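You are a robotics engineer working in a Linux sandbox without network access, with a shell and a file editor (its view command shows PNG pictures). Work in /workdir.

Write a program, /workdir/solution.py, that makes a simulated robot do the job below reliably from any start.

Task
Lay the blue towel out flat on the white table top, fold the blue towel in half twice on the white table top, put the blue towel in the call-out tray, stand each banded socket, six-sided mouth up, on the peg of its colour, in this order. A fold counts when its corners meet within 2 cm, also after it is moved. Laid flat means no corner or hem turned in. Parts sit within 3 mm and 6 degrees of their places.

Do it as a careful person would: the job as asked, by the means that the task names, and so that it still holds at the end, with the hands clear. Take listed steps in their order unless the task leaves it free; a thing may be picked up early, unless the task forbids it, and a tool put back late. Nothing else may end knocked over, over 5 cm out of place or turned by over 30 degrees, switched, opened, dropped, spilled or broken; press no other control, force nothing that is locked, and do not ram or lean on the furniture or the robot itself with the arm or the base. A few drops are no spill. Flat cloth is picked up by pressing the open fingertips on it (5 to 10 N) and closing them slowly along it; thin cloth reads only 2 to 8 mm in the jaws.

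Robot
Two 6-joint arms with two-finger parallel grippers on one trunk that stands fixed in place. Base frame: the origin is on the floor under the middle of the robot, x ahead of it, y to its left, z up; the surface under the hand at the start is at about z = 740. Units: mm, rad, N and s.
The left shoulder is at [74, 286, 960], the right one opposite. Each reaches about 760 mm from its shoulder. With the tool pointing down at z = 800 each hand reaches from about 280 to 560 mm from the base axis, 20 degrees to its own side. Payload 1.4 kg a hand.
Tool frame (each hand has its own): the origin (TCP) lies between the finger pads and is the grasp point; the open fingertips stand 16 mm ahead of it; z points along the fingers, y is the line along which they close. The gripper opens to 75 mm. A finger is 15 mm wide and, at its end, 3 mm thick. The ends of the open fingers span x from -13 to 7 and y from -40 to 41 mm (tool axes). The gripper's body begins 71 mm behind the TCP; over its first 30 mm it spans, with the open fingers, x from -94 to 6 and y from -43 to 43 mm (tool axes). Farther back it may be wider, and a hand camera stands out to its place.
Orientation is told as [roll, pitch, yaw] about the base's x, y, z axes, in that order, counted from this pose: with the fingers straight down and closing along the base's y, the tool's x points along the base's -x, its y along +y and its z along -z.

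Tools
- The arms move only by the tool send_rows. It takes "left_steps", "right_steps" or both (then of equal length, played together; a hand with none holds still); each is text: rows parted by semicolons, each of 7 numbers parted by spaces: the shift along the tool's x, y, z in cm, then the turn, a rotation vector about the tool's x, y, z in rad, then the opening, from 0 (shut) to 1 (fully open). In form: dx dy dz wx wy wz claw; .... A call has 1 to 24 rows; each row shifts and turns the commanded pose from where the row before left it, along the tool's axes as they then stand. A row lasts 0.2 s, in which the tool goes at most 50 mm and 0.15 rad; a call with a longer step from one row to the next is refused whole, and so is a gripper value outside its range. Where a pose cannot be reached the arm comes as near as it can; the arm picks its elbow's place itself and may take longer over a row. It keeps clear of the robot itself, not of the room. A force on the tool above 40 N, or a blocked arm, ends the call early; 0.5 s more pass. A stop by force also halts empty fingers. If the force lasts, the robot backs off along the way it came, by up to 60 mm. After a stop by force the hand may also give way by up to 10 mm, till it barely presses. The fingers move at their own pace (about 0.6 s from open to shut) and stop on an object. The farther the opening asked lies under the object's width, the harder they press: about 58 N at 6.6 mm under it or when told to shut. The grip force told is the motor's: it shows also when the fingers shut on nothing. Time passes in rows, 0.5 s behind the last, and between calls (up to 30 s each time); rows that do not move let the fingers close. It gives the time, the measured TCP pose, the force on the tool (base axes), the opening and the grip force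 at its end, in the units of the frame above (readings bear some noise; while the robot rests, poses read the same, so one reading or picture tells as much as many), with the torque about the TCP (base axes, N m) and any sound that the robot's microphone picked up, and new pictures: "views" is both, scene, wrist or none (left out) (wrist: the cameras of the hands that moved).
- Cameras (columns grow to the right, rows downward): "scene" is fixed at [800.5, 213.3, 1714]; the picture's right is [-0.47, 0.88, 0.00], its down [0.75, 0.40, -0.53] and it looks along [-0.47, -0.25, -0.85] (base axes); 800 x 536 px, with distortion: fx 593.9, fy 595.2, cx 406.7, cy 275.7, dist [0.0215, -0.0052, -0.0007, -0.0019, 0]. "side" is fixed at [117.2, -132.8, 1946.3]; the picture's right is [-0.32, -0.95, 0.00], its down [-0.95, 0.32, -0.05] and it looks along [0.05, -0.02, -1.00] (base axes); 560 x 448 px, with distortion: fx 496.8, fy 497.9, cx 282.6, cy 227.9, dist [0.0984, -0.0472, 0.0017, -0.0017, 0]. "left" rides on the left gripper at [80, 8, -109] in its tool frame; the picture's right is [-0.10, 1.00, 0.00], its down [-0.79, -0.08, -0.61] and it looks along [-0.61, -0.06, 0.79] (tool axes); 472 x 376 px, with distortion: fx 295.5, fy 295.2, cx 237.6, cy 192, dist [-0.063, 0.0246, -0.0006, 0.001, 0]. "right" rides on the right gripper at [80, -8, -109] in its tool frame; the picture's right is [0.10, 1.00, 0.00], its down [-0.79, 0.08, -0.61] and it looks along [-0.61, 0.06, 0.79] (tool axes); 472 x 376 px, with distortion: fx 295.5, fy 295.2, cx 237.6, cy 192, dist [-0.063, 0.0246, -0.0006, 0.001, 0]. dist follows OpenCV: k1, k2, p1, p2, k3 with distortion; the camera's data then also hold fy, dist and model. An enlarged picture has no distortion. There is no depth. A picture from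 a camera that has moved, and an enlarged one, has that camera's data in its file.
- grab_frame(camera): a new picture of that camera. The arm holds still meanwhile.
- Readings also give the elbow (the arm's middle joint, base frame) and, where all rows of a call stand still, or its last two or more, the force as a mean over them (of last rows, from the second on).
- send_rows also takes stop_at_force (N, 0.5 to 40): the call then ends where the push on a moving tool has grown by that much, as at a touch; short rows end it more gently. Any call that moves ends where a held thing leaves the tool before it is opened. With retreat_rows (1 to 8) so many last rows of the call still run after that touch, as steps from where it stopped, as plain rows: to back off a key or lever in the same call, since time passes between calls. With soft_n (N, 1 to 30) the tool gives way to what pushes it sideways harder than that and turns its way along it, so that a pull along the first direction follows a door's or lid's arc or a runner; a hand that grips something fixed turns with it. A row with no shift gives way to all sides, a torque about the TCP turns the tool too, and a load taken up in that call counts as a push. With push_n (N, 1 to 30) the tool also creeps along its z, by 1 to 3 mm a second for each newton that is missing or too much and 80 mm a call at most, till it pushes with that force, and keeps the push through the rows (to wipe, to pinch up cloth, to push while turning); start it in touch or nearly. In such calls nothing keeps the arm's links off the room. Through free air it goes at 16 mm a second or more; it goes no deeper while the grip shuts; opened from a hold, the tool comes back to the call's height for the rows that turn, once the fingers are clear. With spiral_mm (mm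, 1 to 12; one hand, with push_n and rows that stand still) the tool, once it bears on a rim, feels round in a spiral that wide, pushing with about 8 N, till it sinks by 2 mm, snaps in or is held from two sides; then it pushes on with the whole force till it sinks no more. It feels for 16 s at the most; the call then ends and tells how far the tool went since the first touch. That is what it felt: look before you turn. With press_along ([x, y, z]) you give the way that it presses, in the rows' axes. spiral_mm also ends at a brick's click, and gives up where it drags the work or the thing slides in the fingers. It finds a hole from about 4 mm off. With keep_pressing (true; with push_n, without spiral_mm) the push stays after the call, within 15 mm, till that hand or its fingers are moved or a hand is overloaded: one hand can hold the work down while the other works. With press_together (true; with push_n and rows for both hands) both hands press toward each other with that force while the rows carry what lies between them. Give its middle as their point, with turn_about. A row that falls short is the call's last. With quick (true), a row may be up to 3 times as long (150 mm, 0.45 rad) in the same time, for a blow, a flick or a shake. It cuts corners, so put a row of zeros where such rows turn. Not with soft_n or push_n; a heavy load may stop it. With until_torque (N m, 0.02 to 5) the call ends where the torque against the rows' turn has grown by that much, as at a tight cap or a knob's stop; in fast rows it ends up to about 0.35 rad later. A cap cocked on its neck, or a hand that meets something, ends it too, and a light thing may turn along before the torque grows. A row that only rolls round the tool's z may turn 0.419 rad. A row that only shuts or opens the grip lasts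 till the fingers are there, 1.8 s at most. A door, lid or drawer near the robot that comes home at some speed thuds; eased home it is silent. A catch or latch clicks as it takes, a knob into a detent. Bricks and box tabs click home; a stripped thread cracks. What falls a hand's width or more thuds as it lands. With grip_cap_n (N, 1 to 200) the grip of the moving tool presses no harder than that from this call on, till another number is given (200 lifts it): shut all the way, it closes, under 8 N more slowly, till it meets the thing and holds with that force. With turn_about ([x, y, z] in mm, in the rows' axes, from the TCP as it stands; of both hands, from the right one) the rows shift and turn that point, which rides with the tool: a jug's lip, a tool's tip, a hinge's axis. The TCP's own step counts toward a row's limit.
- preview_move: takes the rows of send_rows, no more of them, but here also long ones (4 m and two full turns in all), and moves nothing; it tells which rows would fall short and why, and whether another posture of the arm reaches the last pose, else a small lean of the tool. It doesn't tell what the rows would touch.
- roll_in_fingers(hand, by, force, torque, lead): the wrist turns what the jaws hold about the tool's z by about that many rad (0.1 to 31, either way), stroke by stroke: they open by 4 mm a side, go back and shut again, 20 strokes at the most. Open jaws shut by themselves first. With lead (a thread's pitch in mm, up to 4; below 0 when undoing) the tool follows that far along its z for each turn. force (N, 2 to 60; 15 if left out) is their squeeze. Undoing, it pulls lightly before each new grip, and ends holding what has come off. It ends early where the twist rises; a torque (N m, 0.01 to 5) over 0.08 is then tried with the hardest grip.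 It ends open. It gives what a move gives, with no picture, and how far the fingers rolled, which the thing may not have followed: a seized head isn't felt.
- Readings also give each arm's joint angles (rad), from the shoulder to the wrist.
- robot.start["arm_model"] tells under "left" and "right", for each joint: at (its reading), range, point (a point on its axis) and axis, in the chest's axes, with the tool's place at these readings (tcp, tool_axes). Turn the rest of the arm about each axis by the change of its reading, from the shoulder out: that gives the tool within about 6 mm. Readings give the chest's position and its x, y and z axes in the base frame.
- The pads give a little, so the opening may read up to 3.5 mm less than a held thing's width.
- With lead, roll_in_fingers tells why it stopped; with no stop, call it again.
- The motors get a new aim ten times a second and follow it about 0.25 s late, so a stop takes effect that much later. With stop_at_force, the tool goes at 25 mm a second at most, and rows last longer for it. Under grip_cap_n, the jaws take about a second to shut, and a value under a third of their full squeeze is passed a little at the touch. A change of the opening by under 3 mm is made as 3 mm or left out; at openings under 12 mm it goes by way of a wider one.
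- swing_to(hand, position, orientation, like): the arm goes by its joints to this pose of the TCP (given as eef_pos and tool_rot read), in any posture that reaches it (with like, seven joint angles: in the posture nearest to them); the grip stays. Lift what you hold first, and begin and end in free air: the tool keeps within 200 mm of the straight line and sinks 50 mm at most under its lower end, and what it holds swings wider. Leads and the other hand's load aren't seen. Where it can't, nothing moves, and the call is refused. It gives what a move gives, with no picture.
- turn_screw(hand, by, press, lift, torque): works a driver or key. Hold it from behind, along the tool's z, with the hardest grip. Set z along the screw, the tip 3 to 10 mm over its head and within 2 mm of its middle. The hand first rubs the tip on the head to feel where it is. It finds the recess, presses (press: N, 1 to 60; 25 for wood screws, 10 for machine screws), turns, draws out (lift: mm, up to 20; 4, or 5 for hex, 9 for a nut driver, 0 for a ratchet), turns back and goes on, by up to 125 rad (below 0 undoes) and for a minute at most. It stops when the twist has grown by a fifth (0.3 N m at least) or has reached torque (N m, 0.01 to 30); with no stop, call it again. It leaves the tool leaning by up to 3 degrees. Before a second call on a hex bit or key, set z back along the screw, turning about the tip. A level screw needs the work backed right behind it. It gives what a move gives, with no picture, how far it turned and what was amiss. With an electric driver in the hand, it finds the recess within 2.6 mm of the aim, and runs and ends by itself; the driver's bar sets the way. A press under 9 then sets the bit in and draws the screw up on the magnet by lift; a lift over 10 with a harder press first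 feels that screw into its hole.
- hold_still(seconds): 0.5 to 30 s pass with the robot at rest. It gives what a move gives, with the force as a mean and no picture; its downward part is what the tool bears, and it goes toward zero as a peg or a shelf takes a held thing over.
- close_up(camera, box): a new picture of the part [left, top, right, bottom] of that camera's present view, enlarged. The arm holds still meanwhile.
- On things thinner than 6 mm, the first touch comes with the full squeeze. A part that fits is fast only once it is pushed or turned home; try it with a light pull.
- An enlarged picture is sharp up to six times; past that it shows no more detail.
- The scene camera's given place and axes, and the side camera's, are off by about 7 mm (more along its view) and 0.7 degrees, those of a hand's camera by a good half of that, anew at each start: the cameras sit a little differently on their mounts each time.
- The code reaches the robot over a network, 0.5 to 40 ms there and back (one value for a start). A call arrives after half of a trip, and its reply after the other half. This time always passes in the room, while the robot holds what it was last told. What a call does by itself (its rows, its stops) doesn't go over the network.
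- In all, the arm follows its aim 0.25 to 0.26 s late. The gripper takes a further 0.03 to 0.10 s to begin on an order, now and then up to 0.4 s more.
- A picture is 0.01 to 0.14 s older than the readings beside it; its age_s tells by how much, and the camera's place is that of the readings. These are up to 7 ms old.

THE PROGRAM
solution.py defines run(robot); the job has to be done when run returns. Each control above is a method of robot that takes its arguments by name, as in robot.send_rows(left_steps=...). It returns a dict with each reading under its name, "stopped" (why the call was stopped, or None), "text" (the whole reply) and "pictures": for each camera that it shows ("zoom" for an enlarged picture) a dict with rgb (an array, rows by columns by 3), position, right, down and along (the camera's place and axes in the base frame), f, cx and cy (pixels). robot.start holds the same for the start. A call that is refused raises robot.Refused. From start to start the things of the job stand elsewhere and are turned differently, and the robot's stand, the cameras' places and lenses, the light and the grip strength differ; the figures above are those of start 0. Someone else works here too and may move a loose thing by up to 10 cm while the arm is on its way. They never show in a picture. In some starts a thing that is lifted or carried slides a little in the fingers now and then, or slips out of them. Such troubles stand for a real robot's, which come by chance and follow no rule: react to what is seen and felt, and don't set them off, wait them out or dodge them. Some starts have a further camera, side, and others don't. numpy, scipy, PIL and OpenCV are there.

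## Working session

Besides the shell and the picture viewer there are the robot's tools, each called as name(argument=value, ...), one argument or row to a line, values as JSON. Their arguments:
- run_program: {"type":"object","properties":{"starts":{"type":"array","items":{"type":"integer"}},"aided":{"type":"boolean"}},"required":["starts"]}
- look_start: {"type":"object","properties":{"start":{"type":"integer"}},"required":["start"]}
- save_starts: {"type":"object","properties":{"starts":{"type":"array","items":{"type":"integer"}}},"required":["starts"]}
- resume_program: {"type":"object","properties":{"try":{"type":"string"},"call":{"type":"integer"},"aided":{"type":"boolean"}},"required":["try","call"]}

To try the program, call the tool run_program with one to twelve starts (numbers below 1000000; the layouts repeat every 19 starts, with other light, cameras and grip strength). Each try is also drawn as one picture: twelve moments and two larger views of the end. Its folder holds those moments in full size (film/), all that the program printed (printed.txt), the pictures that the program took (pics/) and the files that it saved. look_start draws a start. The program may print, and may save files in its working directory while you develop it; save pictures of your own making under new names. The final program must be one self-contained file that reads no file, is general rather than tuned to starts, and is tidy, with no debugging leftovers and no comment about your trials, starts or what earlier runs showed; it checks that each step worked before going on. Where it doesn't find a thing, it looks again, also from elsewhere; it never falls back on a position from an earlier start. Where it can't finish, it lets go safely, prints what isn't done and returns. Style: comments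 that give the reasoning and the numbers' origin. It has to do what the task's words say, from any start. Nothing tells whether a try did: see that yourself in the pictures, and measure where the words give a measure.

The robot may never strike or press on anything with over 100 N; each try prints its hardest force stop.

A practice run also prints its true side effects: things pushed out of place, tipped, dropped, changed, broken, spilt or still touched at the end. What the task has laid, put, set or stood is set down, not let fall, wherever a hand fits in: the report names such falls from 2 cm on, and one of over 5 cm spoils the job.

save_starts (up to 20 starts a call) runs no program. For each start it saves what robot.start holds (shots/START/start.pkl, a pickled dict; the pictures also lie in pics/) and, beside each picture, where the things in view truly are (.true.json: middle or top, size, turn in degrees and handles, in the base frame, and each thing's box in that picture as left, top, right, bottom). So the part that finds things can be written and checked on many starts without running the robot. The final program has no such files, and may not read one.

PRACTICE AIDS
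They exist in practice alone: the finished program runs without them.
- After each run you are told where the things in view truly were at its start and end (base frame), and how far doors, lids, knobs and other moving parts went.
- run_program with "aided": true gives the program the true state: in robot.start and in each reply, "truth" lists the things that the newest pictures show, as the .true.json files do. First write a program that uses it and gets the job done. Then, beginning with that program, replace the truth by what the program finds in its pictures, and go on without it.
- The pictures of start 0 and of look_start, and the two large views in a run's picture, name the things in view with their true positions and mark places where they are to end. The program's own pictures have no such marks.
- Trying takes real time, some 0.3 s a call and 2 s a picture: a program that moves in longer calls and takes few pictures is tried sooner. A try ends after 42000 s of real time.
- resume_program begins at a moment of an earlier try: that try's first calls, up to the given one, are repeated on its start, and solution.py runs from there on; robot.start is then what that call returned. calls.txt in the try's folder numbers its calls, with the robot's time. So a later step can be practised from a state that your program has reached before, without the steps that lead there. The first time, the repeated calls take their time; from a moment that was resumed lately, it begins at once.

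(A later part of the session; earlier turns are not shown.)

```bash
cd /workdir && cat src/72_sockets.py
```

```text
# ----------------------------------------------------------------------------------------------
# Keeping track of the sockets, and planning their moves
# ----------------------------------------------------------------------------------------------

LYING = [toward(a) for a in np.radians(range(0, 180, 15))]
LEANS = np.r_[np.arange(-0.7, 0.81, 0.1), 0.85]  # beyond these the gripper's body or its camera meets the table
FAIR_FIT = 0.25  # sockets score 0.3 to 0.7, other things mostly less than this
TIPPING = 0.25   # rad; the slimmest socket rights itself from atan(8.5 / 15) = 0.5
HOVER = 45.0
BOX = np.vstack([np.eye(3), -np.eye(3)])


def upright(axis):
    return abs(axis[2]) > 0.9


def gripped(axis, R):
    """A socket's axis in the tool's axes once the jaws have shut, which turn it along or across them."""
    axis = axis @ R
    return unit(axis * ([0, 1, 0] if abs(axis[1]) > 0.85 else [1, 0, 1]))


class SocketMap:
    """Sockets go by their place k in COLOURS. `places` holds their middles, `mouths` their axes."""

    def __init__(self, shop):
        self.shop, self.rig = shop, shop.rig
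        self.places, self.mouths = shop.sockets, {}
        self.sights, self.doubts, self.seated = [], [], set()
        self.hand = None
        self.failures = np.zeros(9)
        self.random = np.random.default_rng(0)  # varies the grips after a failure, so that it is not repeated

    def peg(self, k):
        """Where the socket's middle belongs."""
        return self.shop.rail.place(PEGS[k]) + HALF_LENGTH * UP

    def others(self, k):
        return [place for j, place in self.places.items() if j != k]

    def use(self, hand):
        self.rig.park([other for other in HANDS if other != hand])
        self.hand = hand

    def follow_tray(self):
        self.rig.park()
        self.shop.follow_tray()
        self.places.update({k: self.peg(k) for k in self.seated})

    def looks(self):
        """Batches of close-ups: the fixed cameras' of the tray and the table before it, then theirs
        of the table round about, then the hands'."""
        rig, rail = self.rig, self.shop.rail

        def fixed(middles):
            tiles = [rail.place([(x + u, y + v, 0) for u in (-170, 170) for v in (-160, 160)]) for x, y in middles]
            return [Sight(rig.look_at(name, tile), tile.mean(0)) for name in rig.fixed for tile in tiles
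                    if rig.outlook(name).shows(tile.mean(0))]

        yield fixed([(-70, 180), (-70, -70), (-70, -320)])
        yield fixed([(190, 130), (190, -130), (190, -400), (-70, -570)])
        for x, y in ((-20, 90), (-20, -90), (-130, 170), (-130, -10), (-130, -190), (-130, -370)):
            middle = rail.place([x, y, 0])
            hand = min(HANDS, key=lambda hand: dist(middle, SHOULDER[hand]))
            self.use(hand)
            yaw = heading(middle - SHOULDER[hand]) + self.random.uniform(-0.6, 0.6)
            rig.move({hand: rig.way_to(hand, *rig.carry_poses(hand, [middle + 140 * UP + 50 * toward(yaw)], yaw)[0])}, speed=240, rest=1)
            yield [Sight(rig.look(hand), middle)]

    def survey(self, wanted):
        """Finds the tray and the wanted sockets anew, looking from more and more places while one is missing."""
        shop = self.shop
        self.follow_tray()
        for k in wanted:
            self.places.pop(k, None)
        beds = shop.rail.place(Plan([90, -200, 0], 540, 2.0).points().reshape(-1, 3))
        beds = beds[(shop.edge.depth(beds) > 0) & (shop.edge.depth(beds) < 560)]
        beds = at_height(beds, shop.bed(beds))
        self.sights, fits, found = [], [], {}

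        def unsure(least):
            return [k for k in wanted if k not in found or found[k][0] < least]

        for batch in self.looks():
            self.sights += batch
            shown = [beds[sight.view.shows(beds)] for sight in batch]
            shown = [near[sight.clutter(near + 10 * UP) > BARE] for near, sight in zip(shown, batch)]
            for axes in ([UP], LYING):
                for k in unsure(1.6 * FAIR_FIT):
                    fits += [(*self.weigh(k, fit, sight), k) for near, sight in zip(shown, batch)
                             for fit in sight.search(k, near, axes, 3, self.others(k))]
                found = self.assign(fits)
            if not unsure(1.2 * FAIR_FIT):
                break
        for k, (_, centre, axis) in found.items():
            self.places[k], self.mouths[k] = centre, UP if upright(axis) else axis
        self.doubts = [doubt for doubt in self.doubts if doubt[0] in self.places]
        print('sockets', len(self.sights), ' '.join('%s %.2f%s' % (COLOURS[k][:3], f[0], '' if upright(f[2]) else '_') for k, f in sorted(found.items()))); check_sockets(self)

    def weigh(self, k, fit, sight):
        """A fit's score, raised if the other camera agrees and lowered each time a hand found nothing there."""
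        score, centre, axis = fit
        if score > 0.8 * FAIR_FIT:
            seconds = [other.refine(k, centre, axis, 2.5 * np.eye(3), 0.03, self.others(k))[0] for other in self.sights
                       if np.linalg.norm(other.view.p - sight.view.p) > 50 and other.view.shows(centre, 20)]
            score += 0.3 * (max(seconds, default=FAIR_FIT) - FAIR_FIT)
        return score - 0.1 * sum(j == k and dist(centre, place) < 12 for j, place in self.doubts), centre, axis

    def assign(self, fits):
        """The best fit of each colour such that no two sockets are in one place."""
        found, taken = {}, list(self.places.values())
        for score, centre, axis, k in sorted(fits, key=lambda fit: -fit[0]):
            if score > FAIR_FIT and k not in found and all(dist(centre, place) > 15 for place in taken):
                found[k] = score, centre, axis
                taken.append(centre)
        return found

    def inspect(self, hand, k, doubt=0.15):
        """Updates a socket's pose from the hand's own camera. False if it is not where it was seen.

        Its ends are swapped if the evidence against the known mouth is more than `doubt`.
        """
        centre, mouth, others = self.places[k], self.mouths[k], self.others(k)
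        sight = Sight(self.rig.look_at(hand, centre + 40 * BOX), centre)
        beds = Plan(centre - UP * resting_height(k, mouth), 18, 1.0).points().reshape(-1, 3)
        axes = [mouth] if upright(mouth) else [rot([0, 0, turn]) @ mouth for turn in (0, -0.25, 0.25)]
        guesses = [(centre, mouth)] + [fit[1:] for fit in sight.search(k, beds, axes, 2, others)]
        score, centre, axis = max((sight.refine(k, *guess, np.diag([2.5, 2.5, 1.5]), 0.03 if upright(mouth) else 0.08, others)
                                   for guess in guesses), key=lambda fit: fit[0])
        rival = max(sight.refine(j, centre, axis, np.eye(3), 0.02, others)[0] for j in range(9) if j != k)
        print('inspect', COLOURS[k], '%.2f rival %.2f' % (score, rival), 'moved', fmt(centre - self.places[k], 1), 'axis', fmt(axis, 2)); check_one(k, centre)
        if score < max(FAIR_FIT, rival):
            self.doubts.append((k, self.places[k]))
            return False
        axis = -axis if sight.mouth_evidence(k, centre, axis) < -doubt else axis
        self.places[k], self.mouths[k] = centre, UP * np.sign(axis[2]) if upright(axis) else axis
        return True

    def check_pegs(self):
        """Leaves in `seated` only the sockets that a fixed camera shows on their pegs."""
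        self.follow_tray()
        rail, seen = self.shop.rail, set()
        for name in self.rig.fixed:
            sight = Sight(self.rig.look_at(name, rail.place([(x, y, 15) for x in (-45, 45) for y in (-175, 175)])), rail.origin)
            sight.agree_with(rail, rail.origin, 200)
            fits = {k: sight.refine(k, self.peg(k), UP, np.eye(3), 0.02, self.others(k)) for k in self.seated}
            print('pegs', name, ' '.join('%.2f/%.1f' % (f[0], np.linalg.norm(f[1] - self.peg(k))) for k, f in sorted(fits.items())))
            seen |= {k for k, fit in fits.items() if fit[0] > FAIR_FIT and np.linalg.norm(fit[1] - self.peg(k)) < 3}
        self.seated = seen

    def obstacles(self, k):
        """Points on the tray's rim and on all other sockets and pegs."""
        rail, ring = self.shop.rail, np.linspace(0, 2 * np.pi, 12, endpoint=False)
        corners = np.array([(x, y, TABLE_Z + 28 - RAIL_Z) for x, y in ((TRAY_X[0] + 2, 2 - TRAY_Y), (TRAY_X[1] - 2, 2 - TRAY_Y),
                                                                      (TRAY_X[1] - 2, TRAY_Y - 2), (TRAY_X[0] + 2, TRAY_Y - 2))])
        points = [rail.place(np.linspace(a, b, 70)) for a, b in zip(corners, np.roll(corners, 1, 0))]
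        points += [rail.place(PEGS[j] + arc(PEG_RADIUS, PEG_HEIGHT, ring[::2])[:, :3]) for j in range(9)]
        for j in set(self.places) - {k}:
            axes = Rotation.align_vectors([self.mouths[j]], [UP])[0].as_matrix()
            points += [self.places[j] + arc(RADII[j], along, ring)[:, :3] @ axes.T for along in (-15, -5, 5, 15)]
        return np.vstack(points)

    @staticmethod
    def grip(k, centre, axis, yaw, lean):
        """The hand's pose on a socket and the socket's width between its jaws.

        A standing socket is held above its middle. A lying one is held by its sides or by its ends,
        with the fingers' lowest corner 1.5 mm or more over its bed.
        """
        R = aim(yaw, lean)
        if upright(axis):
            return centre + 5 * UP + 9 * R[:, 2], R, 2 * RADII[k]
        tip = centre + 5 * np.sin(lean) * toward(yaw) + (max(4, 1.5 + 7.5 * abs(np.sin(lean))) - RADII[k]) * UP
        return tip, R, 2 * HALF_LENGTH * abs(axis @ R[:, 1]) + 2 * RADII[k] * abs(axis @ toward(yaw))

    @staticmethod
    def finger_gap(tip, R, opening, obstacles):
        """The fingers are wedges: 15 by 3 mm at their ends, 30 by 26 at their roots."""
        x, y, z = ((obstacles[dist(obstacles, tip) < 90] - tip) @ R).T
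        back = np.maximum(-z, 0)
        beside = np.maximum(np.maximum(opening / 2 - np.abs(y), np.abs(y) - opening / 2 - 3 - 0.33 * back), 0)
        return np.linalg.norm([np.maximum(np.abs(x) - 8 - 0.1 * back, 0), beside, np.maximum(z, 0)], axis=0).min(initial=20)

    def strain(self, hand, grip, spare, obstacles):
        """A cost that grows as the hand comes near its limits or its fingers near things, and if
        the chest keeps its camera from seeing the socket."""
        tip, R, width = grip
        room = self.rig.room(hand, tip, R)
        room = room > 0.04 and min(room, self.rig.room(hand, tip + HOVER * UP, R))
        if room <= 0.04:
            return np.inf
        gap = self.finger_gap(tip, R, width + spare, obstacles)
        camera = tip + HOVER * UP + R @ (self.rig.arms[hand].mount[0] - FINGER_END)
        hidden = chest_gap(np.linspace(camera, tip, 20)).min() < 12
        return 0.3 * max(10 - gap, 0) + 8 * (gap < 1) + 10 * max(0.2 - room, 0) + 5 * hidden

    def best_grip(self, hand, k, centre, axis, lean, spare, obstacles, quarter=0):
        """Cost and yaw of the easiest grip with that lean, the jaws `spare` mm wider than the socket.
        On a lying socket, the yaw is about that many quarter turns from the axis."""
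        bearing, best = heading(centre - SHOULDER[hand]), (np.inf, None)
        if upright(axis):
            yaws = [(0.5 * abs(turn), bearing + turn) for turn in np.arange(-1.8, 1.81, 0.15)]
        else:
            yaws = [(5 * abs(askew), heading(axis) + quarter * np.pi / 2 + askew) for askew in (0, 0.3, -0.3, 0.7, -0.7)[:5 - quarter % 2 * 2]]
        for cost, yaw in sorted(yaws):
            cost += self.failures[k] * self.random.uniform(0, 0.7)
            if cost < best[0]:
                cost += self.strain(hand, self.grip(k, centre, axis, yaw, lean), spare, obstacles)
                if cost < best[0]:
                    best = cost, yaw
        return best

    def plan_move(self, k, start, goal):
        """(hand, yaw, lean) of the grip and (middle, yaw, lean) of the release for a standing socket, or None.
        It stays upright only if the lean is the same at both ends."""
        obstacles, best = self.obstacles(k), (np.inf, None)
        for lean in sorted(LEANS, key=abs):
            for hand in HANDS:
                cost = 2 * abs(lean) + 0.7 * (hand != self.hand)
                if cost < best[0]:
                    put = self.best_grip(hand, k, goal, UP, lean, 6, obstacles)
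                    pick = self.best_grip(hand, k, start, UP, lean, 14, obstacles) if cost + put[0] < best[0] else put
                    if cost + put[0] + pick[0] < best[0]:
                        best = cost + put[0] + pick[0], ((hand, pick[1], lean), (goal, put[1], lean))
        return best[1]

    def free_spots(self, k, near, allowed=None, berth=48):
        """Places on bare table where a socket can be set down, the nearest first."""
        shop = self.shop
        spots = at_height(shop.rail.place([(x, y, 0) for x in range(-220, 200, 25) for y in range(-520, 200, 25)]), TABLE_Z)
        clutter = np.fmin.reduce([sight.clutter(spots) for sight in self.sights])
        free = (np.minimum(shop.edge.depth(spots), shop.gap(spots, k) + 14) > berth) & (spots[:, 0] > CHEST[1, 0] + 55)
        spots = [spot for spot in spots[free & ~(clutter > 2 * BARE)] if allowed is None or allowed(spot)]
        return sorted(spots, key=lambda spot: dist(spot, near))

    def turning_places(self, k, allowed, obstacles):
        """Spots and yaws at which a hand is free to lean both ways."""
        places = []
        for spot in self.free_spots(k, self.places[k], allowed, 65)[:80:2]:
            hand = min(HANDS, key=lambda hand: dist(spot, SHOULDER[hand]))
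            places += [(spot, yaw) for yaw in heading(spot - SHOULDER[hand]) + np.array([1.3, -1.3, 0.8, -0.8, 0.3, -0.3]) if all(
                self.strain(hand, self.grip(k, spot + RADII[k] * UP, toward(yaw), yaw, lean), 20, obstacles) < 3 for lean in (-0.7, 0.7))]
        return places

    def plan_turn(self, k, allowed):
        """Like plan_move, for a socket that is not mouth up: gripped at one lean and released at another,
        it turns by up to 85 degrees. Where that does not right it, it is laid where the next turn will."""
        centre, mouth, obstacles, choices = self.places[k], self.mouths[k], self.obstacles(k), []
        for hand, lean, quarter in product(HANDS, LEANS, range(1 if upright(mouth) else 4)):
            cost, yaw = self.best_grip(hand, k, centre, mouth, lean, 8, obstacles, quarter)
            for last in LEANS[:-1] if cost < np.inf else []:
                axis = aim(0, last) @ gripped(mouth, aim(yaw, lean))
                rise = np.arcsin(np.clip(axis[2], -1, 1))
                if min(np.pi / 2 - rise, abs(rise)) < TIPPING:
                    worth = cost + 0.5 * abs(last) + (12 * (np.pi / 2 - rise) if upright(axis) else 6 + 8 * abs(rise))
                    choices.append((worth, (hand, yaw, lean), last, axis))
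        places, tried = self.turning_places(k, allowed, obstacles), set()
        for _, pick, last, axis in sorted(choices, key=lambda choice: choice[0]):
            across = np.pi / 2 * (abs(axis[1]) > 0.85)  # held by its ends
            for (spot, yaw), flip in product(places, (0, np.pi)) if (pick[0], last, across) not in tried else []:
                goal, yaw = spot + resting_height(k, axis) * UP, yaw + flip + across
                if self.strain(pick[0], (goal - 4 * UP, aim(yaw, last), 2 * HALF_LENGTH), 10, obstacles) < 8:
                    return pick, (goal, yaw, last)
            tried.add((pick[0], last, across))
        return None

    def plan(self, k, allowed):
        """The next move toward the peg, or, with `allowed`, to a spot that passes this test."""
        centre, peg = self.places[k], self.peg(k)
        if self.mouths[k][2] < 0.9:
            return self.plan_turn(k, allowed)
        direct = not allowed and all(dist(place, peg) > 22 for place in self.others(k))
        plan = direct and self.plan_move(k, centre, peg)
        if plan:
            return plan
        if allowed or direct or self.shop.rail.tray_gap(centre) == 0:
            for spot in self.free_spots(k, peg if direct else centre, allowed)[:60:2]:
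                plan = self.plan_move(k, centre, spot + HALF_LENGTH * UP)
                if plan and (not direct or self.plan_move(k, spot + HALF_LENGTH * UP, peg)):
                    return plan
        return None
```

```bash
cd /workdir && cat src/74_handle.py src/80_job.py
```

```text
# ----------------------------------------------------------------------------------------------
# Handling the sockets
# ----------------------------------------------------------------------------------------------

CARRY_Z = RAIL_Z + 2 * HALF_LENGTH + 8  # a carried socket's foot passes over those on the pegs


class Sockets(SocketMap):
    """`held` is a gripped socket's middle and mouth in the tool's axes, counted from the fingers' end."""

    def __init__(self, shop):
        super().__init__(shop)
        self.held, self.width = None, 0.0

    def hover(self, hand, k, yaw, lean, **how):
        """Opens the hand over a socket and inspects it."""
        rig = self.rig
        self.use(hand)
        tip, R, _ = self.grip(k, self.places[k], self.mouths[k], yaw, lean)
        pose = rig.within_reach(hand, at_height(tip, max(tip[2] + HOVER, CARRY_Z + 8)), R, 0.03)
        rig.jaws[hand] = FULL_OPENING
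        rig.move({hand: rig.way_to(hand, *pose, CARRY_Z + 25)}, speed=240, rest=1)
        return rig.reached(hand, pose[0]) and self.inspect(hand, k, **how)

    def examine(self, k):
        """Looks along a lying socket, so as to see into one of its ends."""
        centre, mouth, obstacles = self.places[k], self.mouths[k], self.obstacles(k)
        choices = [(cost + 3 * abs(lean - 0.3), hand, yaw, lean) for hand in HANDS for lean in LEANS[5:] for quarter in (0, 2)
                   for cost, yaw in [self.best_grip(hand, k, centre + 15 * UP, mouth, lean, 10, obstacles, quarter)] if cost < np.inf]
        return not choices or self.hover(min(choices)[1], k, *min(choices)[2:], doubt=0.0)

    def holds(self):
        rig = self.rig
        return rig.jaws[self.hand] == 0 and abs(rig.opening(self.hand) + 1.2 - self.width) < 4  # the pads give by about 1.2 mm

    def held_pose(self):
        tip, R = self.rig.pose(self.hand)
        return tip + R @ self.held[0], R @ self.held[1]

    def move(self, k, allowed):
        """Makes one move with a socket. Tells whether that went as planned."""
        if not upright(self.mouths[k]) and not self.examine(k):
            return False
        for _ in range(3):  # what the hand's camera shows may call for another grip
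            plan, centre, mouth = self.plan(k, allowed), self.places[k], self.mouths[k]
            print('PLAN', COLOURS[k], plan and (plan[0][0], fmt(plan[0][1:], 2), fmt(plan[1][0]), fmt(plan[1][1:], 2)))
            if plan is None:
                return False
            (hand, yaw, lean), (goal, last_yaw, last_lean) = plan
            if not self.hover(hand, k, yaw, lean):
                return False
            if dist(self.places[k], centre) < 8 and self.mouths[k] @ mouth > 0.95:
                break
        else:
            return False
        if not upright(mouth):
            yaw += wrap(heading(self.mouths[k]) - heading(mouth))
        if not self.take(k, yaw, lean):
            return False
        if dist(goal, self.peg(k)) < 1:
            return self.put_on_peg(k, aim(last_yaw, last_lean))
        return self.set_down(k, goal, aim(last_yaw, last_lean))

    def roomy_opening(self, k, tip, R, spares):
        obstacles = self.obstacles(k)
        return self.width + max(spares, key=lambda spare: min(self.finger_gap(tip, R, self.width + spare, obstacles), 4) + spare / 7)

    def take(self, k, yaw, lean):
        rig, hand, centre, mouth = self.rig, self.hand, self.places[k], self.mouths[k]
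        tip, R, self.width = self.grip(k, centre, mouth, yaw, lean)
        rig.jaws[hand] = self.roomy_opening(k, tip, R, (24, 19, 14, 10, 8))
        if not (rig.go(hand, tip + 28 * UP, R, speed=100, rest=1)['stopped'] or rig.go(hand, tip, R, speed=SLOW)['stopped']) \
                and np.linalg.norm(rig.tip(hand) - tip) < 7:
            rig.set_jaws(hand, [0] * 3)
            tip, R = rig.pose(hand)
            self.held = (centre - tip) @ R * [1, 0, 1], gripped(mouth, R)
            self.width = 2 * (HALF_LENGTH if self.held[1][1] else RADII[k])
            if self.holds():
                del self.places[k]
                return True
        self.release(k)
        return False

    def release(self, k):
        rig, hand = self.rig, self.hand
        tip, R = rig.pose(hand)
        opening = max(self.roomy_opening(k, tip, R, (20, 14, 10, 6)), rig.jaws[hand])
        rig.set_jaws(hand, [self.width + 2, opening, opening] if self.holds() else [opening] * 2)
        rig.go(hand, at_height(tip, max(tip[2] + HOVER, CARRY_Z + 8)), speed=100, rest=1)

    def carry(self, k, over, R):
        """Carries the socket to over a place. If it slips out, a survey will tell where it went."""
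        rig, hand = self.rig, self.hand
        tip = at_height(over, CARRY_Z + HALF_LENGTH) - R @ self.held[0]
        for _ in range(3):
            stopped = rig.move({hand: rig.way_to(hand, tip, R, tip[2])}, speed=120, rest=1)['stopped']
            if not (stopped and self.holds()):
                break
        if not self.holds():
            print('SLIP', COLOURS[k], fmt(rig.tip(hand)))
            self.release(k)
        return self.holds()

    def press_down(self, force, rows, **options):
        self.rig.set_jaws(self.hand, [0] * rows, push_n=force, press_along=(self.rig.axes(self.hand).T @ -UP).tolist(), **options)

    def see_held(self, k, sights, shift=np.zeros(3)):
        """Updates the socket's pose in the fingers, where it may have slid down. The sights show the hand less `shift`."""
        (centre, axis), (tip, R) = self.held_pose(), self.rig.pose(self.hand)
        spread = np.diag([2.5, 1.0, 2.5]) @ R.T
        fits = [sights[0].refine(k, centre - shift - slid * UP, axis, spread, 0.03, helpers=sights[1:]) for slid in (0, 7)]
        score, seen, axis = fits[1] if fits[1][0] > fits[0][0] + 0.03 else fits[0]
        print('held %.2f' % score, len(sights), fmt(seen + shift - centre, 1), fmt(axis, 2))
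        if score > 0.7 * FAIR_FIT:
            self.held = (seen + shift - tip) @ R, axis @ R
        return score > 0.7 * FAIR_FIT

    def set_down(self, k, goal, R):
        rig, hand = self.rig, self.hand
        if not self.carry(k, goal, R):
            return False
        centre = self.held_pose()[0]
        self.see_held(k, [Sight(rig.look_at(hand, centre + 36 * BOX), centre)])
        axis = R @ self.held[1]
        rig.go(hand, at_height(goal, TABLE_Z + resting_height(k, axis) + 7) - R @ self.held[0], R, speed=SLOW)
        self.press_down(2.0, 7)
        self.release(k)
        self.mouths[k] = UP * np.sign(axis[2]) if abs(axis[2]) > 0.8 else unit(at_height(axis, 0))
        self.places[k] = at_height(goal, TABLE_Z + resting_height(k, self.mouths[k]))
        return self.inspect(hand, k)

    def line_up(self, k):
        """Where the fingers' end will be with the socket home, or None if socket or peg are not as they should be.

        Pictures that show both leave the arm's errors out. A leaning hand's camera sees them from the
        side and cannot tell the depth well, but then it leaves the fixed cameras a free view.
        """
        rig, hand, rail, peg = self.rig, self.hand, self.shop.rail, self.shop.rail.place(PEGS[k])
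        centre, arm = self.held_pose()[0], rig.body(hand, *rig.pose(hand))
        scene = np.vstack([centre + 34 * BOX, peg + BOX * [25, 55, 0] @ rail.R.T])
        sights = [Sight(rig.look_at(hand, scene), centre)]
        shift = sights[0].agree_with(rail, peg, 60)
        if shift is None:
            return None
        for name in rig.fixed:
            if np.linalg.norm(np.cross(arm - centre, unit(rig.fixed[name].p - centre)), axis=1).min() > 35:
                sight = Sight(rig.look_at(name, scene), centre)
                sights += [sight] * (sight.agree_with(rail, peg, 90) is not None)
        seen = self.see_held(k, sights, shift)
        centre, axis = self.held_pose()
        check_held(k, peg + shift - (centre - HALF_LENGTH * axis))
        return rig.tip(hand) + peg + shift - (centre - HALF_LENGTH * axis) if seen and axis[2] > 0.99 else None

    def put_on_peg(self, k, R):
        """Pushes the socket home. Caught on its peg's top it stands some 10 mm higher, and would topple if let go."""
        rig, hand = self.rig, self.hand
        for force in (5.0, 9.0, 14.0):
            if not self.carry(k, self.peg(k), R):
                return False
            home = self.line_up(k)
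            if home is None:
                break
            for up in (PEG_HEIGHT + 12, PEG_HEIGHT + 3):  # the second step makes good what the first fell short of
                rig.go(hand, home + up * UP, speed=SLOW)
            print('  over', fmt(rig.tip(hand) - home, 1))
            for options in ({}, {'spiral_mm': 4})[:1 + (force > 5)]:
                self.press_down(force, 4 if options else 10, **options)
                print('pressed', fmt(rig.tip(hand) - home, 1), options); check_one(k, self.peg(k))
                if self.holds() and rig.tip(hand)[2] < home[2] + 3:
                    self.release(k)
                    self.places[k], self.mouths[k] = self.peg(k), UP
                    self.seated.add(k)
                    return True
        if self.holds():
            self.shop.follow_tray()
            for spot in self.free_spots(k, self.peg(k)):
                cost, yaw = self.best_grip(hand, k, spot + HALF_LENGTH * UP, UP, np.arcsin(R[:, 2] @ toward(yaw_of(R))), 8, self.obstacles(k))
                if cost < 8:
                    self.set_down(k, spot, rot([0, 0, yaw - yaw_of(R)]) @ R)
                    return False
            raise GiveUp('there is no place to set the %s socket down' % COLOURS[k])
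        self.release(k)
        return False

    def work_on(self, k, done, allowed=None):
        for _ in range(6):
            if k not in self.places or done() or self.shop.out_of_time():
                return
            if not self.move(k, allowed):
                self.failures[k] += 1
                self.survey([k])

    def clear(self, in_the_way):
        """Moves aside the sockets whose places pass a test, which takes a place and a margin."""
        for k in list(self.places):
            self.work_on(k, lambda: not in_the_way(self.places[k], 0), lambda spot: not in_the_way(spot, 15))

    def stand_all(self):
        """From the pink end on, as the wide sockets leave the fingers least room. Returns the colours that are not done."""
        for _ in range(5):
            waiting = [k for k in range(8, -1, -1) if k not in self.seated]
            if not waiting or self.shop.out_of_time():
                break
            self.survey(waiting)
            for k in waiting:
                self.work_on(k, lambda: k in self.seated)
            self.check_pegs()
        return [COLOURS[k] for k in range(9) if k not in self.seated]


# ----------------------------------------------------------------------------------------------
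# The job
# ----------------------------------------------------------------------------------------------

TIME_LIMIT = 3000.0


class Shop:
    """What is known of the workplace: the tray, the table's edge, the sockets and the towel's lane."""

    def __init__(self, rig, calibration):
        self.rig, self.rail = rig, calibration.rail
        self.edge = TableEdge(self.rail, [fitted for name, _, fitted, _ in calibration.sightings if name in HANDS]
                              + [self.rail.seen_from(view) for view in rig.fixed.values()])
        self.sockets = {}
        self.lane = None
        self.bay_filling = 0.0
        rig.ground = self.ground

    def gap(self, points, but=None):
        """Distance on the table to the tray or the nearest socket's side."""
        gaps = [self.rail.tray_gap(points)] + [dist(points, place) - 14 for k, place in self.sockets.items() if k != but]
        return np.min(gaps, 0)

    def ground(self, points):
        """Height of what stands near the points."""
        heights = [np.where(self.rail.tray_gap(points) < 25, RAIL_Z + PEG_HEIGHT - 1, TABLE_Z)]
        heights += [np.where(dist(points, place) < 39, place[2] + HALF_LENGTH + 1, TABLE_Z) for place in self.sockets.values()]
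        return np.max(heights, 0)

    def out_of_time(self):
        return self.rig.reply['clock'] > TIME_LIMIT

    def follow_tray(self):
        """Checks in the fixed cameras whether the tray has been moved, and notes its new place if so."""
        rail, fits = self.rail, []
        for name in self.rig.fixed:
            view = self.rig.look_at(name, rail.place([(x, y, 0) for x in (-140, 120) for y in (-260, 260)]))
            score, found = search_rail(view, rail.origin, 120, rail.yaw + np.radians(np.arange(-30, 31, 3)))
            fit, shift, turn = Sight(view, found.origin).fit_rail(found, found.origin, 200)
            print('tray', name, '%.2f %.2f' % (score, fit), fmt(found.origin + shift - rail.origin, 1), '%.3f' % (found.yaw + turn - rail.yaw))
            if score > 0.2 and fit > 0.2:
                fits.append((fit, Rail(*(found.origin + shift)[:2], found.yaw + turn)))
        if fits and all(dist(found.place(PEGS), rail.place(PEGS)).max() > 6 for _, found in fits):
            self.rail = max(fits, key=lambda fit: fit[0])[1]

    def free_for_fingers(self, points):
        in_bay = (np.abs(self.rail.local(points) - BAY_CENTRE)[..., :2] < BAY_HALF - 15).all(-1)
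        return in_bay | (self.gap(points) > 20) & (self.edge.depth(points) > 8) & (chest_gap(at_height(points, 800)) > 25)

    def is_open_table(self, points):
        """Within the lane's length and in front of the table's middle, clear of its edge and of the chest."""
        side = (points - self.lane.origin) @ self.lane.side
        return (side < TOWEL_DIAGONAL + 30) & (self.edge.depth(points) > 15) & (self.edge.depth(points) < 620) & (points[..., 0] > CHEST[1, 0] + 20)

    def bed(self, points):
        """Height of what a thing at the points rests on: the table, the rail, or the bay's floor and what is in it."""
        on_rail = self.rail.local(points)[..., 0] < BAY_CENTRE[0] - BAY_HALF[0]
        return np.where(self.rail.tray_gap(points) > 0, TABLE_Z, np.where(on_rail, RAIL_Z, TABLE_Z + 4 + self.bay_filling))
```

```bash
cd /workdir && cat src/60_towel.py src/62_lay.py
```

```text
# ----------------------------------------------------------------------------------------------
# Taking hold of the towel and letting it go
# ----------------------------------------------------------------------------------------------

PINCH_OPENING = 48.0  # the towel is stiff: between fingers much closer than 40 mm it does not buckle up
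PINCH_FORCE = 7.0     # the task asks for 5 to 10 N
WIPE_FORCE = 2.5      # enough to draw the whole towel along
INSET = 9.0           # of the fingertips from the outline
HELD = INSET + 1.5 + PINCH_OPENING  # from the hem to where the cloth leaves the inner finger
SET_DOWN = 8.0        # height of the fingers' ends over the cloth's bed when they let go
SLOW = 60.0           # mm/s near things: the arm stops 0.25 s late, and at this pace stays well under 100 N
ARM_GAP = 60.0
LONGEST_HANG = 500.0  # held this high near a corner, the towel clears the tray and the sockets


class Cloth:
    def __init__(self, shop):
        self.shop, self.rig, self.lane = shop, shop.rig, shop.lane
        self.middle = shop.lane.place(TOWEL_SHORT / 2, 100)

    def survey(self, park=True):
        """The towel's outlines in the fixed cameras, the one seen most from above first."""
        rig, shop = self.rig, self.shop
        if park:
            rig.park()
        for half in (340, 520):
            square = [self.middle + (x, y, 0) for x in (-half, half) for y in (-half, half)]
            views = [rig.look_at(name, square) for name in rig.fixed]
            outlines = [o for o in (Outline(view, self.middle, half + 100, shop.rail.covers) for view in views) if o.found]
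            whole = [o for o in outlines if self.in_full_view(o)]
            if whole or not park:
                break
        outlines = sorted(whole or outlines, key=lambda o: -unit(o.view.p - o.middle)[2])
        if not outlines:
            raise GiveUp('the towel was not found')
        self.middle = outlines[0].middle
        return outlines

    def in_full_view(self, outline):
        arms = np.vstack([self.rig.body(hand, *self.rig.pose(hand)) for hand in HANDS])
        view, rim = outline.view, outline.rim[::10]
        sights = (rim - view.p) / np.linalg.norm(rim - view.p, axis=1, keepdims=True)
        return view.shows(rim, 3).all() and np.linalg.norm(np.cross(sights[:, None], arms - view.p), axis=-1).min() > 40

    def holds(self, hand):
        return self.rig.jaws[hand] == 0 and self.rig.opening(hand) > 0.7  # empty jaws read 0, cloth 1.3 mm or more

    def plan_pinch(self, outline, hand, corner, yaw):
        """Cost, spot and tool axes of the best pinch at a corner, or None if it is out of reach.

        The ridge should run along `yaw`, where the cloth will be pulled taut; it then leaves no pleat.
        """
        rig, best = self.rig, None
        for turn in (0, 0.25, -0.25, 0.5, -0.5, 0.8, -0.8, 1.2, -1.2, 1.57):
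            for flip in (0, np.pi):
                cost = 40 * abs(turn) + 8 * flip
                spot = outline.pinch_spot(corner, aim(yaw + turn), PINCH_OPENING, INSET, self.shop.free_for_fingers)
                if spot is None or (best and cost + dist(spot, corner) >= best[0]):
                    continue
                lean = rig.least_lean(hand, [spot, spot + 40 * UP], yaw + turn + flip)
                if lean is None:
                    continue
                R = aim(yaw + turn + flip, lean)
                cost += dist(spot, corner) + 25 * abs(lean)
                if (best is None or cost < best[0]) and min(rig.arm_gap({hand: (spot + up * UP, R)}) for up in (0, 65, 130)) > ARM_GAP:
                    best = cost, spot, R
        return best

    def hover(self, hand, spot, R, height):
        """Brings the open hand over a spot. Returns its camera's view, or None if it did not get there."""
        rig = self.rig
        rig.jaws[hand] = FULL_OPENING
        over = rig.within_reach(hand, at_height(spot, TABLE_Z) + height * R[:, 2] / R[2, 2], R)
        rig.move({hand: rig.way_to(hand, *over)}, speed=240, rest=1)
        return rig.look(hand) if rig.reached(hand, over[0]) else None

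    def aim_at_corner(self, hand, corner, spot, R, opening, inset):
        """The hand's own camera settles the last millimetres. None if the towel no longer lies as it was seen."""
        view = self.hover(hand, spot, R, 65)
        near = view and Outline(view, spot, 130, self.shop.rail.covers, least_area=1200)
        exact = near.pinch_spot(corner, R, opening, inset, self.shop.free_for_fingers) if near and near.found else None
        if exact is None or dist(exact, spot) > 30:
            return None
        return self.rig.within_reach(hand, at_height(exact, self.shop.bed(exact)), R, margin=0.02)

    def pinch_corners(self, grips):
        """Takes the cloth at corners: {hand: (corner, spot, axes)}."""
        for opening, inset in ((PINCH_OPENING, INSET), (PINCH_OPENING + 8, INSET + 5)):
            poses = {}
            for hand in [hand for hand in grips if not self.holds(hand)]:
                poses[hand] = self.aim_at_corner(hand, *grips[hand], opening, inset)
                if poses[hand] is None:
                    return False
            if not poses or self.close_on(poses, opening):
                return True
        return False

    def pinch_at(self, outline, poses, height, *how):
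        """Takes the flat or folded towel at given spots. `height` lets the hands' cameras see its hems."""
        exact = {}
        for hand, (spot, R) in poses.items():
            view = self.hover(hand, spot, R, height)
            spot = view and outline.as_seen(spot, view, lambda points: self.rig.clear_of_fingers(hand, view, points))
            if spot is None:
                return False
            exact[hand] = at_height(spot, TABLE_Z), R
        return self.close_on(exact, *how)

    def pressing(self, hands, force):
        down = unit(sum(self.rig.axes(hand).T @ -UP for hand in hands))
        return dict(push_n=force, press_along=down.tolist())

    def slide_jaws(self, hands, opening, along, force):
        """Opens or shuts fingertips that press on the cloth, 6 mm a row. With `along`, the hands
        move that way by half of the change, so that one finger stays where it is."""
        rig = self.rig
        rig.jaws.update({hand: opening for hand in hands})
        for _ in range(5):  # a ridge that buckles between the fingers can pass for a loss and end the call
            now = max(rig.opening(hand) for hand in hands)
            openings = np.linspace(now, opening, int(abs(opening - now) / 6) + 2)
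            steps = [(abs(b - a) / 2, b) for a, b in zip(openings, openings[1:])] + [(0, opening)] * 2
            rows = {hand: [np.r_[rig.axes(hand).T @ along * step / 10, 0, 0, 0, gap / FULL_OPENING] for step, gap in steps] for hand in hands}
            if 'left the tool' not in (rig.send(rows, **self.pressing(hands, force))['stopped'] or ''):
                break

    def touch_down(self, poses, opening, force, thick=2.0):
        rig, hands = self.rig, list(poses)
        rig.jaws.update({hand: opening for hand in hands})
        for height, speed in ((45, 150), (thick + 12, SLOW), (thick + 5, SLOW)):  # each step makes good what the last one fell short of
            goals = {hand: [(spot + height * UP, R)] for hand, (spot, R) in poses.items()}
            if rig.move(goals, speed=speed)['stopped'] or not all(rig.reached(hand, goals[hand][0][0]) for hand in hands):
                return False
        for hand in hands:
            rig.set_jaws(hand, [opening] * 8, **self.pressing([hand], force))
        return True

    def close_on(self, poses, opening=PINCH_OPENING, force=PINCH_FORCE, along=np.zeros(3), thick=2.0):
        if not self.touch_down(poses, opening, force, thick):
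            return False
        self.slide_jaws(list(poses), 0, along, force)
        return self.carry({hand: [(at_height(self.rig.tip(hand), spot[2] + 25 + thick), R)] for hand, (spot, R) in poses.items()}, speed=100)

    def carry(self, paths, **options):
        """Moves hands that hold cloth. Tells whether they got there and all still hold it."""
        for _ in range(6):
            stopped = self.rig.move(paths, **options)['stopped']
            if not (stopped and 'left the tool' in stopped and all(map(self.holds, paths))):
                break
            # A ridge that settles in the jaws can pass for a loss and end the call; go on from there.
            passed = min(np.linalg.norm([pose[0] - self.rig.tip(hand) for pose in path], axis=1).argmin() for hand, path in paths.items())
            paths = {hand: path[passed:] for hand, path in paths.items()}
        return not stopped and all(map(self.holds, paths))

    def let_go(self, hands, along=np.zeros(3)):
        """Opens the fingers. Moving by half the opening meanwhile keeps the trailing finger at rest."""
        rig = self.rig
        rig.jaws.update({hand: PINCH_OPENING for hand in hands})
        rig.shift(hands, along * PINCH_OPENING / 2, speed=SLOW, rest=2)
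        rig.shift(hands, UP * 50, speed=120)

    def wipe(self, steps):
        """Both hands press lightly on the near corners and draw them toward the robot and apart.

        A step is (toward, apart, opening). Pressing harder, the fingertips would stick to the table.
        """
        rig, lane = self.rig, self.lane
        rig.jaws.update({hand: steps[-1][2] for hand in HANDS})
        rig.send({hand: [np.r_[rig.axes(hand).T @ (way * apart * lane.side - near * lane.out) / 10, 0, 0, 0, gap / FULL_OPENING]
                         for near, apart, gap in steps] for hand, way in zip(HANDS, (-1, 1))}, **self.pressing(HANDS, WIPE_FORCE))
        rig.shift(HANDS, UP * 60, speed=120)

    def put_down(self):
        """Draws whatever is still held onto the lane in a line, so that nothing falls and no heap forms."""
        rig, lane = self.rig, self.lane
        hands = [hand for hand in HANDS if self.holds(hand)]
        rig.park([hand for hand in HANDS if hand not in hands])
        paths = {}
        for hand in hands:
            tip, way = rig.tip(hand), []
            if tip[2] > TABLE_Z + 60 or lane.gap(tip) > 30:
                side = np.clip((tip - lane.origin) @ lane.side, 15, TOWEL_LONG)
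                first, last = (side, side) if len(hands) == 2 else (60, 400) if hand == 'right' else (120, 15)
                high = max(tip[2] - TABLE_Z, 220) if lane.gap(tip) < 30 else max(tip[2] - TABLE_Z, LONGEST_HANG)
                way = [at_height(tip, TABLE_Z + high), lane.place(240, first, high), lane.place(240, first, min(high, 380))]
                tip = lane.place(60, last)
            paths[hand] = rig.carry_poses(hand, way + [at_height(tip, CLOTH_Z + 2 * SET_DOWN)], yaw_of(rig.axes(hand)))
        if hands:
            self.carry(paths, speed=150)
            self.let_go(hands)
            self.middle = lane.place(TOWEL_SHORT / 2, TOWEL_LONG / 2)

    def hem_poses(self, span, way, left_way=None):
        """Poses that lead the hem between the hands along (out, up) over the lane; the left end may lag."""
        rig, lane, inset = self.rig, self.lane, 15.0
        line = rig.tip('right') - rig.tip('left')
        turn = wrap(heading(lane.side) - heading(line)) if dist(line, [0, 0]) > 150 else 0.0
        left_way = left_way or way
        sides = np.sqrt(span ** 2 - (np.subtract(way, left_way) ** 2).sum(1))
        return {'left': rig.carry_poses('left', [lane.place(out, inset, up) for out, up in left_way], heading(lane.side)),
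                'right': rig.carry_poses('right', [lane.place(out, inset + side, up) for (out, up), side in zip(way, sides)],
                                         yaw_of(rig.axes('right')) + turn)}


# ----------------------------------------------------------------------------------------------
# Laying the towel out flat
# ----------------------------------------------------------------------------------------------

BITE = 18.0      # how far over its tip a hanging corner is taken
TIP_Z = 1030.0   # just over the shoulders, where level fingers reach freely
HANG_Z = 1500.0  # from here the longest hang ends at TIP_Z
GRIP_INSET = 19.0  # from a side hem to the middle of the pinch
DROP = TOWEL_SHORT - HELD  # how far the towel hangs under a pinched long hem


class Laying(Cloth):
    """Hangs the towel from a long hem and draws it onto the table, till it lies flat.

    What hung lowest comes to lie cleanly. So the towel is first drawn outward, which leaves
    clean corners on the near side, and then by those toward the robot.
    """

    def __init__(self, shop):
        super().__init__(shop)
        self.known_corner = None
        self.random = np.random.default_rng(0)  # varies the choice of corner, so that a failure is not repeated

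    def lay_out(self):
        """Returns the flat towel's outline."""
        lane, tries, last = self.lane, 0, None
        while not self.shop.out_of_time():
            outlines = self.survey()
            outline = outlines[0]
            near_good, far_good = self.good_hems(outline)
            if near_good and far_good:
                return outline
            ends = [outline.extreme(-lane.out + way * lane.side) for way in (-1, 1)]
            if last == 'inward' and far_good and outline.area > 0.86 * TOWEL_AREA:
                self.smooth_near_hem(outline, ends)
                last = 'wiped'
                continue
            open_enough = outline.area > 0.55 * TOWEL_AREA and dist(*ends) > 0.72 * TOWEL_LONG
            grips = [self.plan_pinch(outline, hand, end, heading(ends[1] - ends[0])) for hand, end in zip(HANDS, ends)] \
                if open_enough and tries < 3 else [None]
            if all(grips):
                corners = self.likely_corners(outlines)
                sharp = all(any(dist(c.point, end) < 12 and c.trust > 0.2 for c in corners) for end in ends)
                print('near hem', fmt(ends), '%.0f' % dist(*ends), last, sharp)
                span = self.pinch_corners({hand: (end, *grip[1:]) for hand, end, grip in zip(HANDS, ends, grips)}) \
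                    and self.hang(DROP + 70, taut=abs(dist(*ends) - TOWEL_LONG) < 8)
                whole_hem = span and abs(span + 2 * GRIP_INSET - TOWEL_LONG) < 25
                tries += 0.5 if whole_hem else 1
                last = 'inward' if whole_hem and (last == 'outward' or last == 'wiped' and sharp and far_good) else 'outward'
            else:
                tries, last = 0, 'outward'
                span = self.take_any_corner(outlines) and self.take_lowest_corner() and self.take_long_hem()
            print('LAY', last, span)
            if not (span and (self.lay_inward(span) if last == 'inward' else self.lay_outward(span))):
                last = None
                self.put_down()
        raise GiveUp('the towel would not lie flat')

    def good_hems(self, outline):
        """Whether the near part and the far hem lie flat. A hem turned in makes a side short,
        a corner turned in leaves it blunt."""
        box = outline.rectangle(self.lane.side)
        short_by = np.array([TOWEL_LONG, TOWEL_SHORT] * 2) - dist(box, np.roll(box, -1, 0))
        blunt = dist(box[:, None], outline.rim).min(1)
        print('flat? short by %s area %.3f blunt %s' % (fmt(short_by), outline.area / TOWEL_AREA, fmt(blunt)))
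        return (outline.area > 0.975 * TOWEL_AREA and np.abs(short_by).max() < 9 and blunt[:2].max() < 8,
                abs(short_by[2]) < 11 and blunt[2:].max() < 8)

    def smooth_near_hem(self, outline, ends):
        """Wipes out what the pinches have left of their ridges. Near the chest, the fingers tilt to stay clear of it."""
        rig, lane, poses = self.rig, self.lane, {}
        room = min(self.shop.edge.depth(ends).min() - 10, 35)
        for hand, end in zip(HANDS, ends):
            spot = outline.pinch_spot(end, aim(heading(lane.side)), 0, INSET, self.shop.free_for_fingers)
            if spot is None:
                return
            axes = [trailing(aim(heading(lane.side), lean), lane.out, tilt) for lean in np.arange(0, 0.85, 0.1) for tilt in (0, 0.2, 0.4)]
            R = next((R for R in axes if all(rig.room(hand, spot - step * lane.out, R) > 0.06 for step in (0, room))), None)
            poses[hand] = None if R is None else self.aim_at_corner(hand, end, spot, R, 0, INSET - 2)
            if poses[hand] is None:
                return
        if self.touch_down(poses, 0.0, WIPE_FORCE):
            self.wipe([(max(room, 0) / 8, 2.5, 0)] * 8)

    def likely_corners(self, outlines):
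        """The first outline's corners. One that lies on the table is in the same place in all views."""
        corners = outlines[0].corners()
        for other in outlines[1:]:
            seconds = other.corners()
            for corner in corners:
                same = [c.trust for c in seconds if dist(c.point, corner.point) < 12]
                corner.trust = (corner.trust + max(same, default=0.0)) / 2
        return corners

    def take_any_corner(self, outlines):
        """The right hand pinches what looks most like a corner; the nearer it is, the longer the towel hangs.

        What it cannot reach, the left hand takes, so as to put it down in the lane.
        """
        outline, corners = outlines[0], self.likely_corners(outlines)
        for hand in ('right', 'left'):
            choices = []
            for corner in corners:
                grip = self.plan_pinch(outline, hand, corner.point, heading(corner.point - outline.middle) + np.pi / 2)
                if grip:
                    known = self.known_corner is not None and dist(corner.point, self.known_corner) < 45
                    worth = corner.trust + known + dist(corner.point, outline.middle) / 300 - grip[0] / 200 + self.random.uniform(0, 0.2)
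                    choices.append((worth, corner.point, *grip[1:]))
            if choices:
                self.known_corner = None
                return self.pinch_corners({hand: max(choices, key=lambda choice: choice[0])[1:]}) and hand == 'right'
        return False

    def hanging_place(self):
        """A spot over the lane that is far enough from both shoulders for level fingers."""
        spots = np.array([self.lane.place(out, side) for out in range(100, 300, 20) for side in range(0, 400, 20)])
        cost = (np.abs(dist(spots, SHOULDER['left']) - 590) + 2 * np.maximum(320 - dist(spots, SHOULDER['right']), 0)
                + 2 * np.maximum(dist(spots, SHOULDER['right']) - 400, 0) + np.maximum(150 - self.shop.gap(spots), 0))
        return spots[cost.argmin()]

    def take_lowest_corner(self):
        """Wherever the towel hangs from, its lowest point is a corner. The left hand takes that in the air."""
        rig, place = self.rig, self.hanging_place()
        yaw = heading(place - SHOULDER['right'])
        clear = 200 if self.lane.gap(rig.tip('right')) < 30 else LONGEST_HANG
        if not self.carry({'right': [rig.within_reach('right', at_height(rig.tip('right'), TABLE_Z + clear), rig.axes('right')),
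                                     (at_height(place, max(1200, TABLE_Z + clear)), aim(yaw, 1.1)), (at_height(place, HANG_Z), aim(yaw, 1.95))]}, speed=200):
            return False
        yaw = heading(place - SHOULDER['left'])
        lowest = at_height(place, TIP_Z)
        for _ in range(4):
            rig.jaws['left'] = FULL_OPENING
            held, views = rig.tip('right'), []
            for turn, back in ((0, 220), (-0.6, 190), (0.5, 190), (0, 90)):
                R = aim(yaw + turn, 1.5 if back > 100 else 1.6 + max(lowest[2] - 1020, 0) / 550)
                rig.move({'left': rig.way_to('left', lowest - back * R[:, 2], R)}, speed=240, rest=2)
                views.append(rig.look('left'))
                if turn >= 0:
                    lowest = lowest_point(views, held, lambda view, points: rig.clear_of_fingers('left', view, points))
                if lowest is None or not self.holds('right'):
                    return False
                if lowest[2] > TIP_Z + 90 and held[2] > HANG_Z - 30:  # a short hang is lowered to the left hand
                    self.carry({'right': [(held - min(lowest[2] - TIP_Z, 200) * UP, rig.axes('right'))]}, speed=150)
                    lowest = at_height(place, TIP_Z)
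                    break
            else:
                print('lowest', fmt(lowest)); true_corners()
                rig.go('left', lowest + BITE * UP + 26 * R[:, 2], R, speed=100, rest=1)
                rig.set_jaws('left', [50, 25, 0, 0, 0])
                if self.holds('left'):
                    return True
                rig.jaws['left'] = FULL_OPENING
                rig.shift('left', -130 * R[:, 2])
        return False

    def take_long_hem(self):
        """The left hand keeps its corner while the right one moves to the other end of its long hem.

        Held by a diagonal, the towel lies down as two triangles. The long hem must be the upper
        one's, since what lies on a hem stays draped over it when it is lifted; laying the towel
        outward instead puts the other triangle on top. Returns the hands' span.
        """
        rig, lane = self.rig, self.lane
        span = self.hang(DROP + 100)
        # Under a diagonal the side corners hang 170 to 250 mm deep.
        if not (span and self.carry(self.hem_poses(span, [(lane.depth, 290), (lane.depth, 255), (lane.depth - 150, 170), (60, 30), (40, 20)]), speed=130)):
            return None
        self.middle = lane.place(TOWEL_SHORT / 2, span / 2)
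        outline, corner = self.free_hem_end(0.8)
        if corner is None and span > 400:
            if not (self.carry(self.hem_poses(span, [(60, 200), (15, 290)]), speed=170)
                    and self.carry(self.hem_poses(span, [(15, 255), (170, 165), (300, 30), (320, 20)],
                                                  [(15, 255), (110, 190), (150, 110), (150, 100)]), speed=130)):
                return None
            self.let_go(['right'])
            rig.park(['right'])
            outline, corner = self.free_hem_end(0.5)
        else:
            self.let_go(['right'])
        grip = corner is not None and self.plan_pinch(outline, 'right', corner, heading(corner - rig.tip('left')))
        if grip and self.pinch_corners({'right': (corner, *grip[1:])}):
            return self.hang(DROP + 130)
        # The kept corner is a true one. Hung from that next time, the towel comes down by a diagonal.
        if self.carry({'left': rig.carry_poses('left', [lane.place(70, 0, 2 * SET_DOWN)], heading(lane.side))}, speed=100):
            self.known_corner = rig.tip('left')
            self.let_go(['left'])
        return None

    def free_hem_end(self, evidence):
        """An outline and the corner in it from which a long hem runs uncovered to the left hand, or None."""
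        held, other = self.rig.tip('left'), self.rig.tip('right')
        outlines = self.survey(park=False)
        choices = [(outline.hem_evidence(corner.point, held), corner.trust, outline, corner.point)
                   for outline in outlines for corner in outline.corners()
                   if 0.75 < np.linalg.norm(corner.point - held) / TOWEL_LONG < 1.03 and dist(corner.point, other) > 150]
        print('hem ends', ' '.join('%s %.2f %.2f' % (fmt(c[3]), c[0], c[1]) for c in choices))
        choices = [choice for choice in choices if choice[0] > evidence]
        return max(choices, key=lambda choice: choice[0] + choice[1] / 2)[2:] if choices else (None, None)

    def hang(self, up, taut=False):
        """Lifts the towel between the hands and pulls it taut. Returns their span, or None if it slipped."""
        rig = self.rig
        span = np.linalg.norm(rig.tip('right') - rig.tip('left')) - (0 if taut else 10)
        ends = self.hem_poses(span, [(150, up)])
        rise = max(TABLE_Z + 190 - min(rig.tip(hand)[2] for hand in HANDS), 0)
        if not self.carry({hand: [rig.within_reach(hand, rig.tip(hand) + rise * UP, rig.axes(hand))] + ends[hand] for hand in HANDS}, speed=170):
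            return None
        if not all(rig.reached(hand, ends[hand][0][0]) for hand in HANDS) and not self.carry(ends):
            return None
        span = span if taut else self.stretch()
        print('span', span); rig.look('scene'); true_corners()
        return span

    def stretch(self):
        """The right hand creeps away till the cloth is taut. The push is told beyond the joints'
        friction, which would set off a stop by force at once."""
        rig, span = self.rig, 0.0
        while all(map(self.holds, HANDS)):
            line = rig.tip('right') - rig.tip('left')
            if np.linalg.norm(line) < span + 12 or np.linalg.norm(line) > TOWEL_DIAGONAL:
                return np.linalg.norm(line) - 12  # this much the pull has stretched it
            span = np.linalg.norm(line)
            rig.set_jaws('right', [0] * 12, push_n=4.0, press_along=(rig.axes('right').T @ unit(line)).tolist())
        return None

    def lay_outward(self, span):
        """The lower hem meets the table on a gentle slope, which turns it backward wherever it hangs
        between 170 and 260 mm deep. How the held hem lands does not matter."""
        last = min(self.lane.depth - 40, 290)
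        if not self.carry(self.hem_poses(span, [(10, 310), (10, 265), (145, 170), (last, 75), (last - 70, 20)]), speed=130):
            return False
        self.let_go(HANDS)
        self.middle = self.lane.place(TOWEL_SHORT / 2, span / 2)
        return True

    def lay_inward(self, span):
        """Draws the towel toward the robot. The hem hangs over the pinch's ridge like a flap; sinking
        a little backward at the end turns it forward, under the leading fingertips."""
        first = self.lane.depth
        last = max(first - 290, 70)
        touch = first - last - 190  # the rest of the way lays the hanging length down
        way = [(first, DROP + 40), (first, DROP + 18), (first - touch, DROP - 30), (last + 40, 62), (last, 50)]
        if not (self.carry(self.hem_poses(span, way), speed=130)
                and self.carry(self.hem_poses(span, [(last + 15, SET_DOWN)]), speed=SLOW)):
            return False
        # The fingertips press on the cloth and open, the trailing ones at rest; then they wipe the ridge flat.
        opening = PINCH_OPENING + 8
        self.rig.set_jaws(HANDS, [0] * 8, **self.pressing(HANDS, WIPE_FORCE + 0.5))
        self.wipe([(opening / 16, 0, opening * k / 8) for k in range(1, 9)] + [(5, 1.5, opening)] * 8)
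        self.middle = self.lane.place(TOWEL_SHORT / 2, span / 2)
        return True
```

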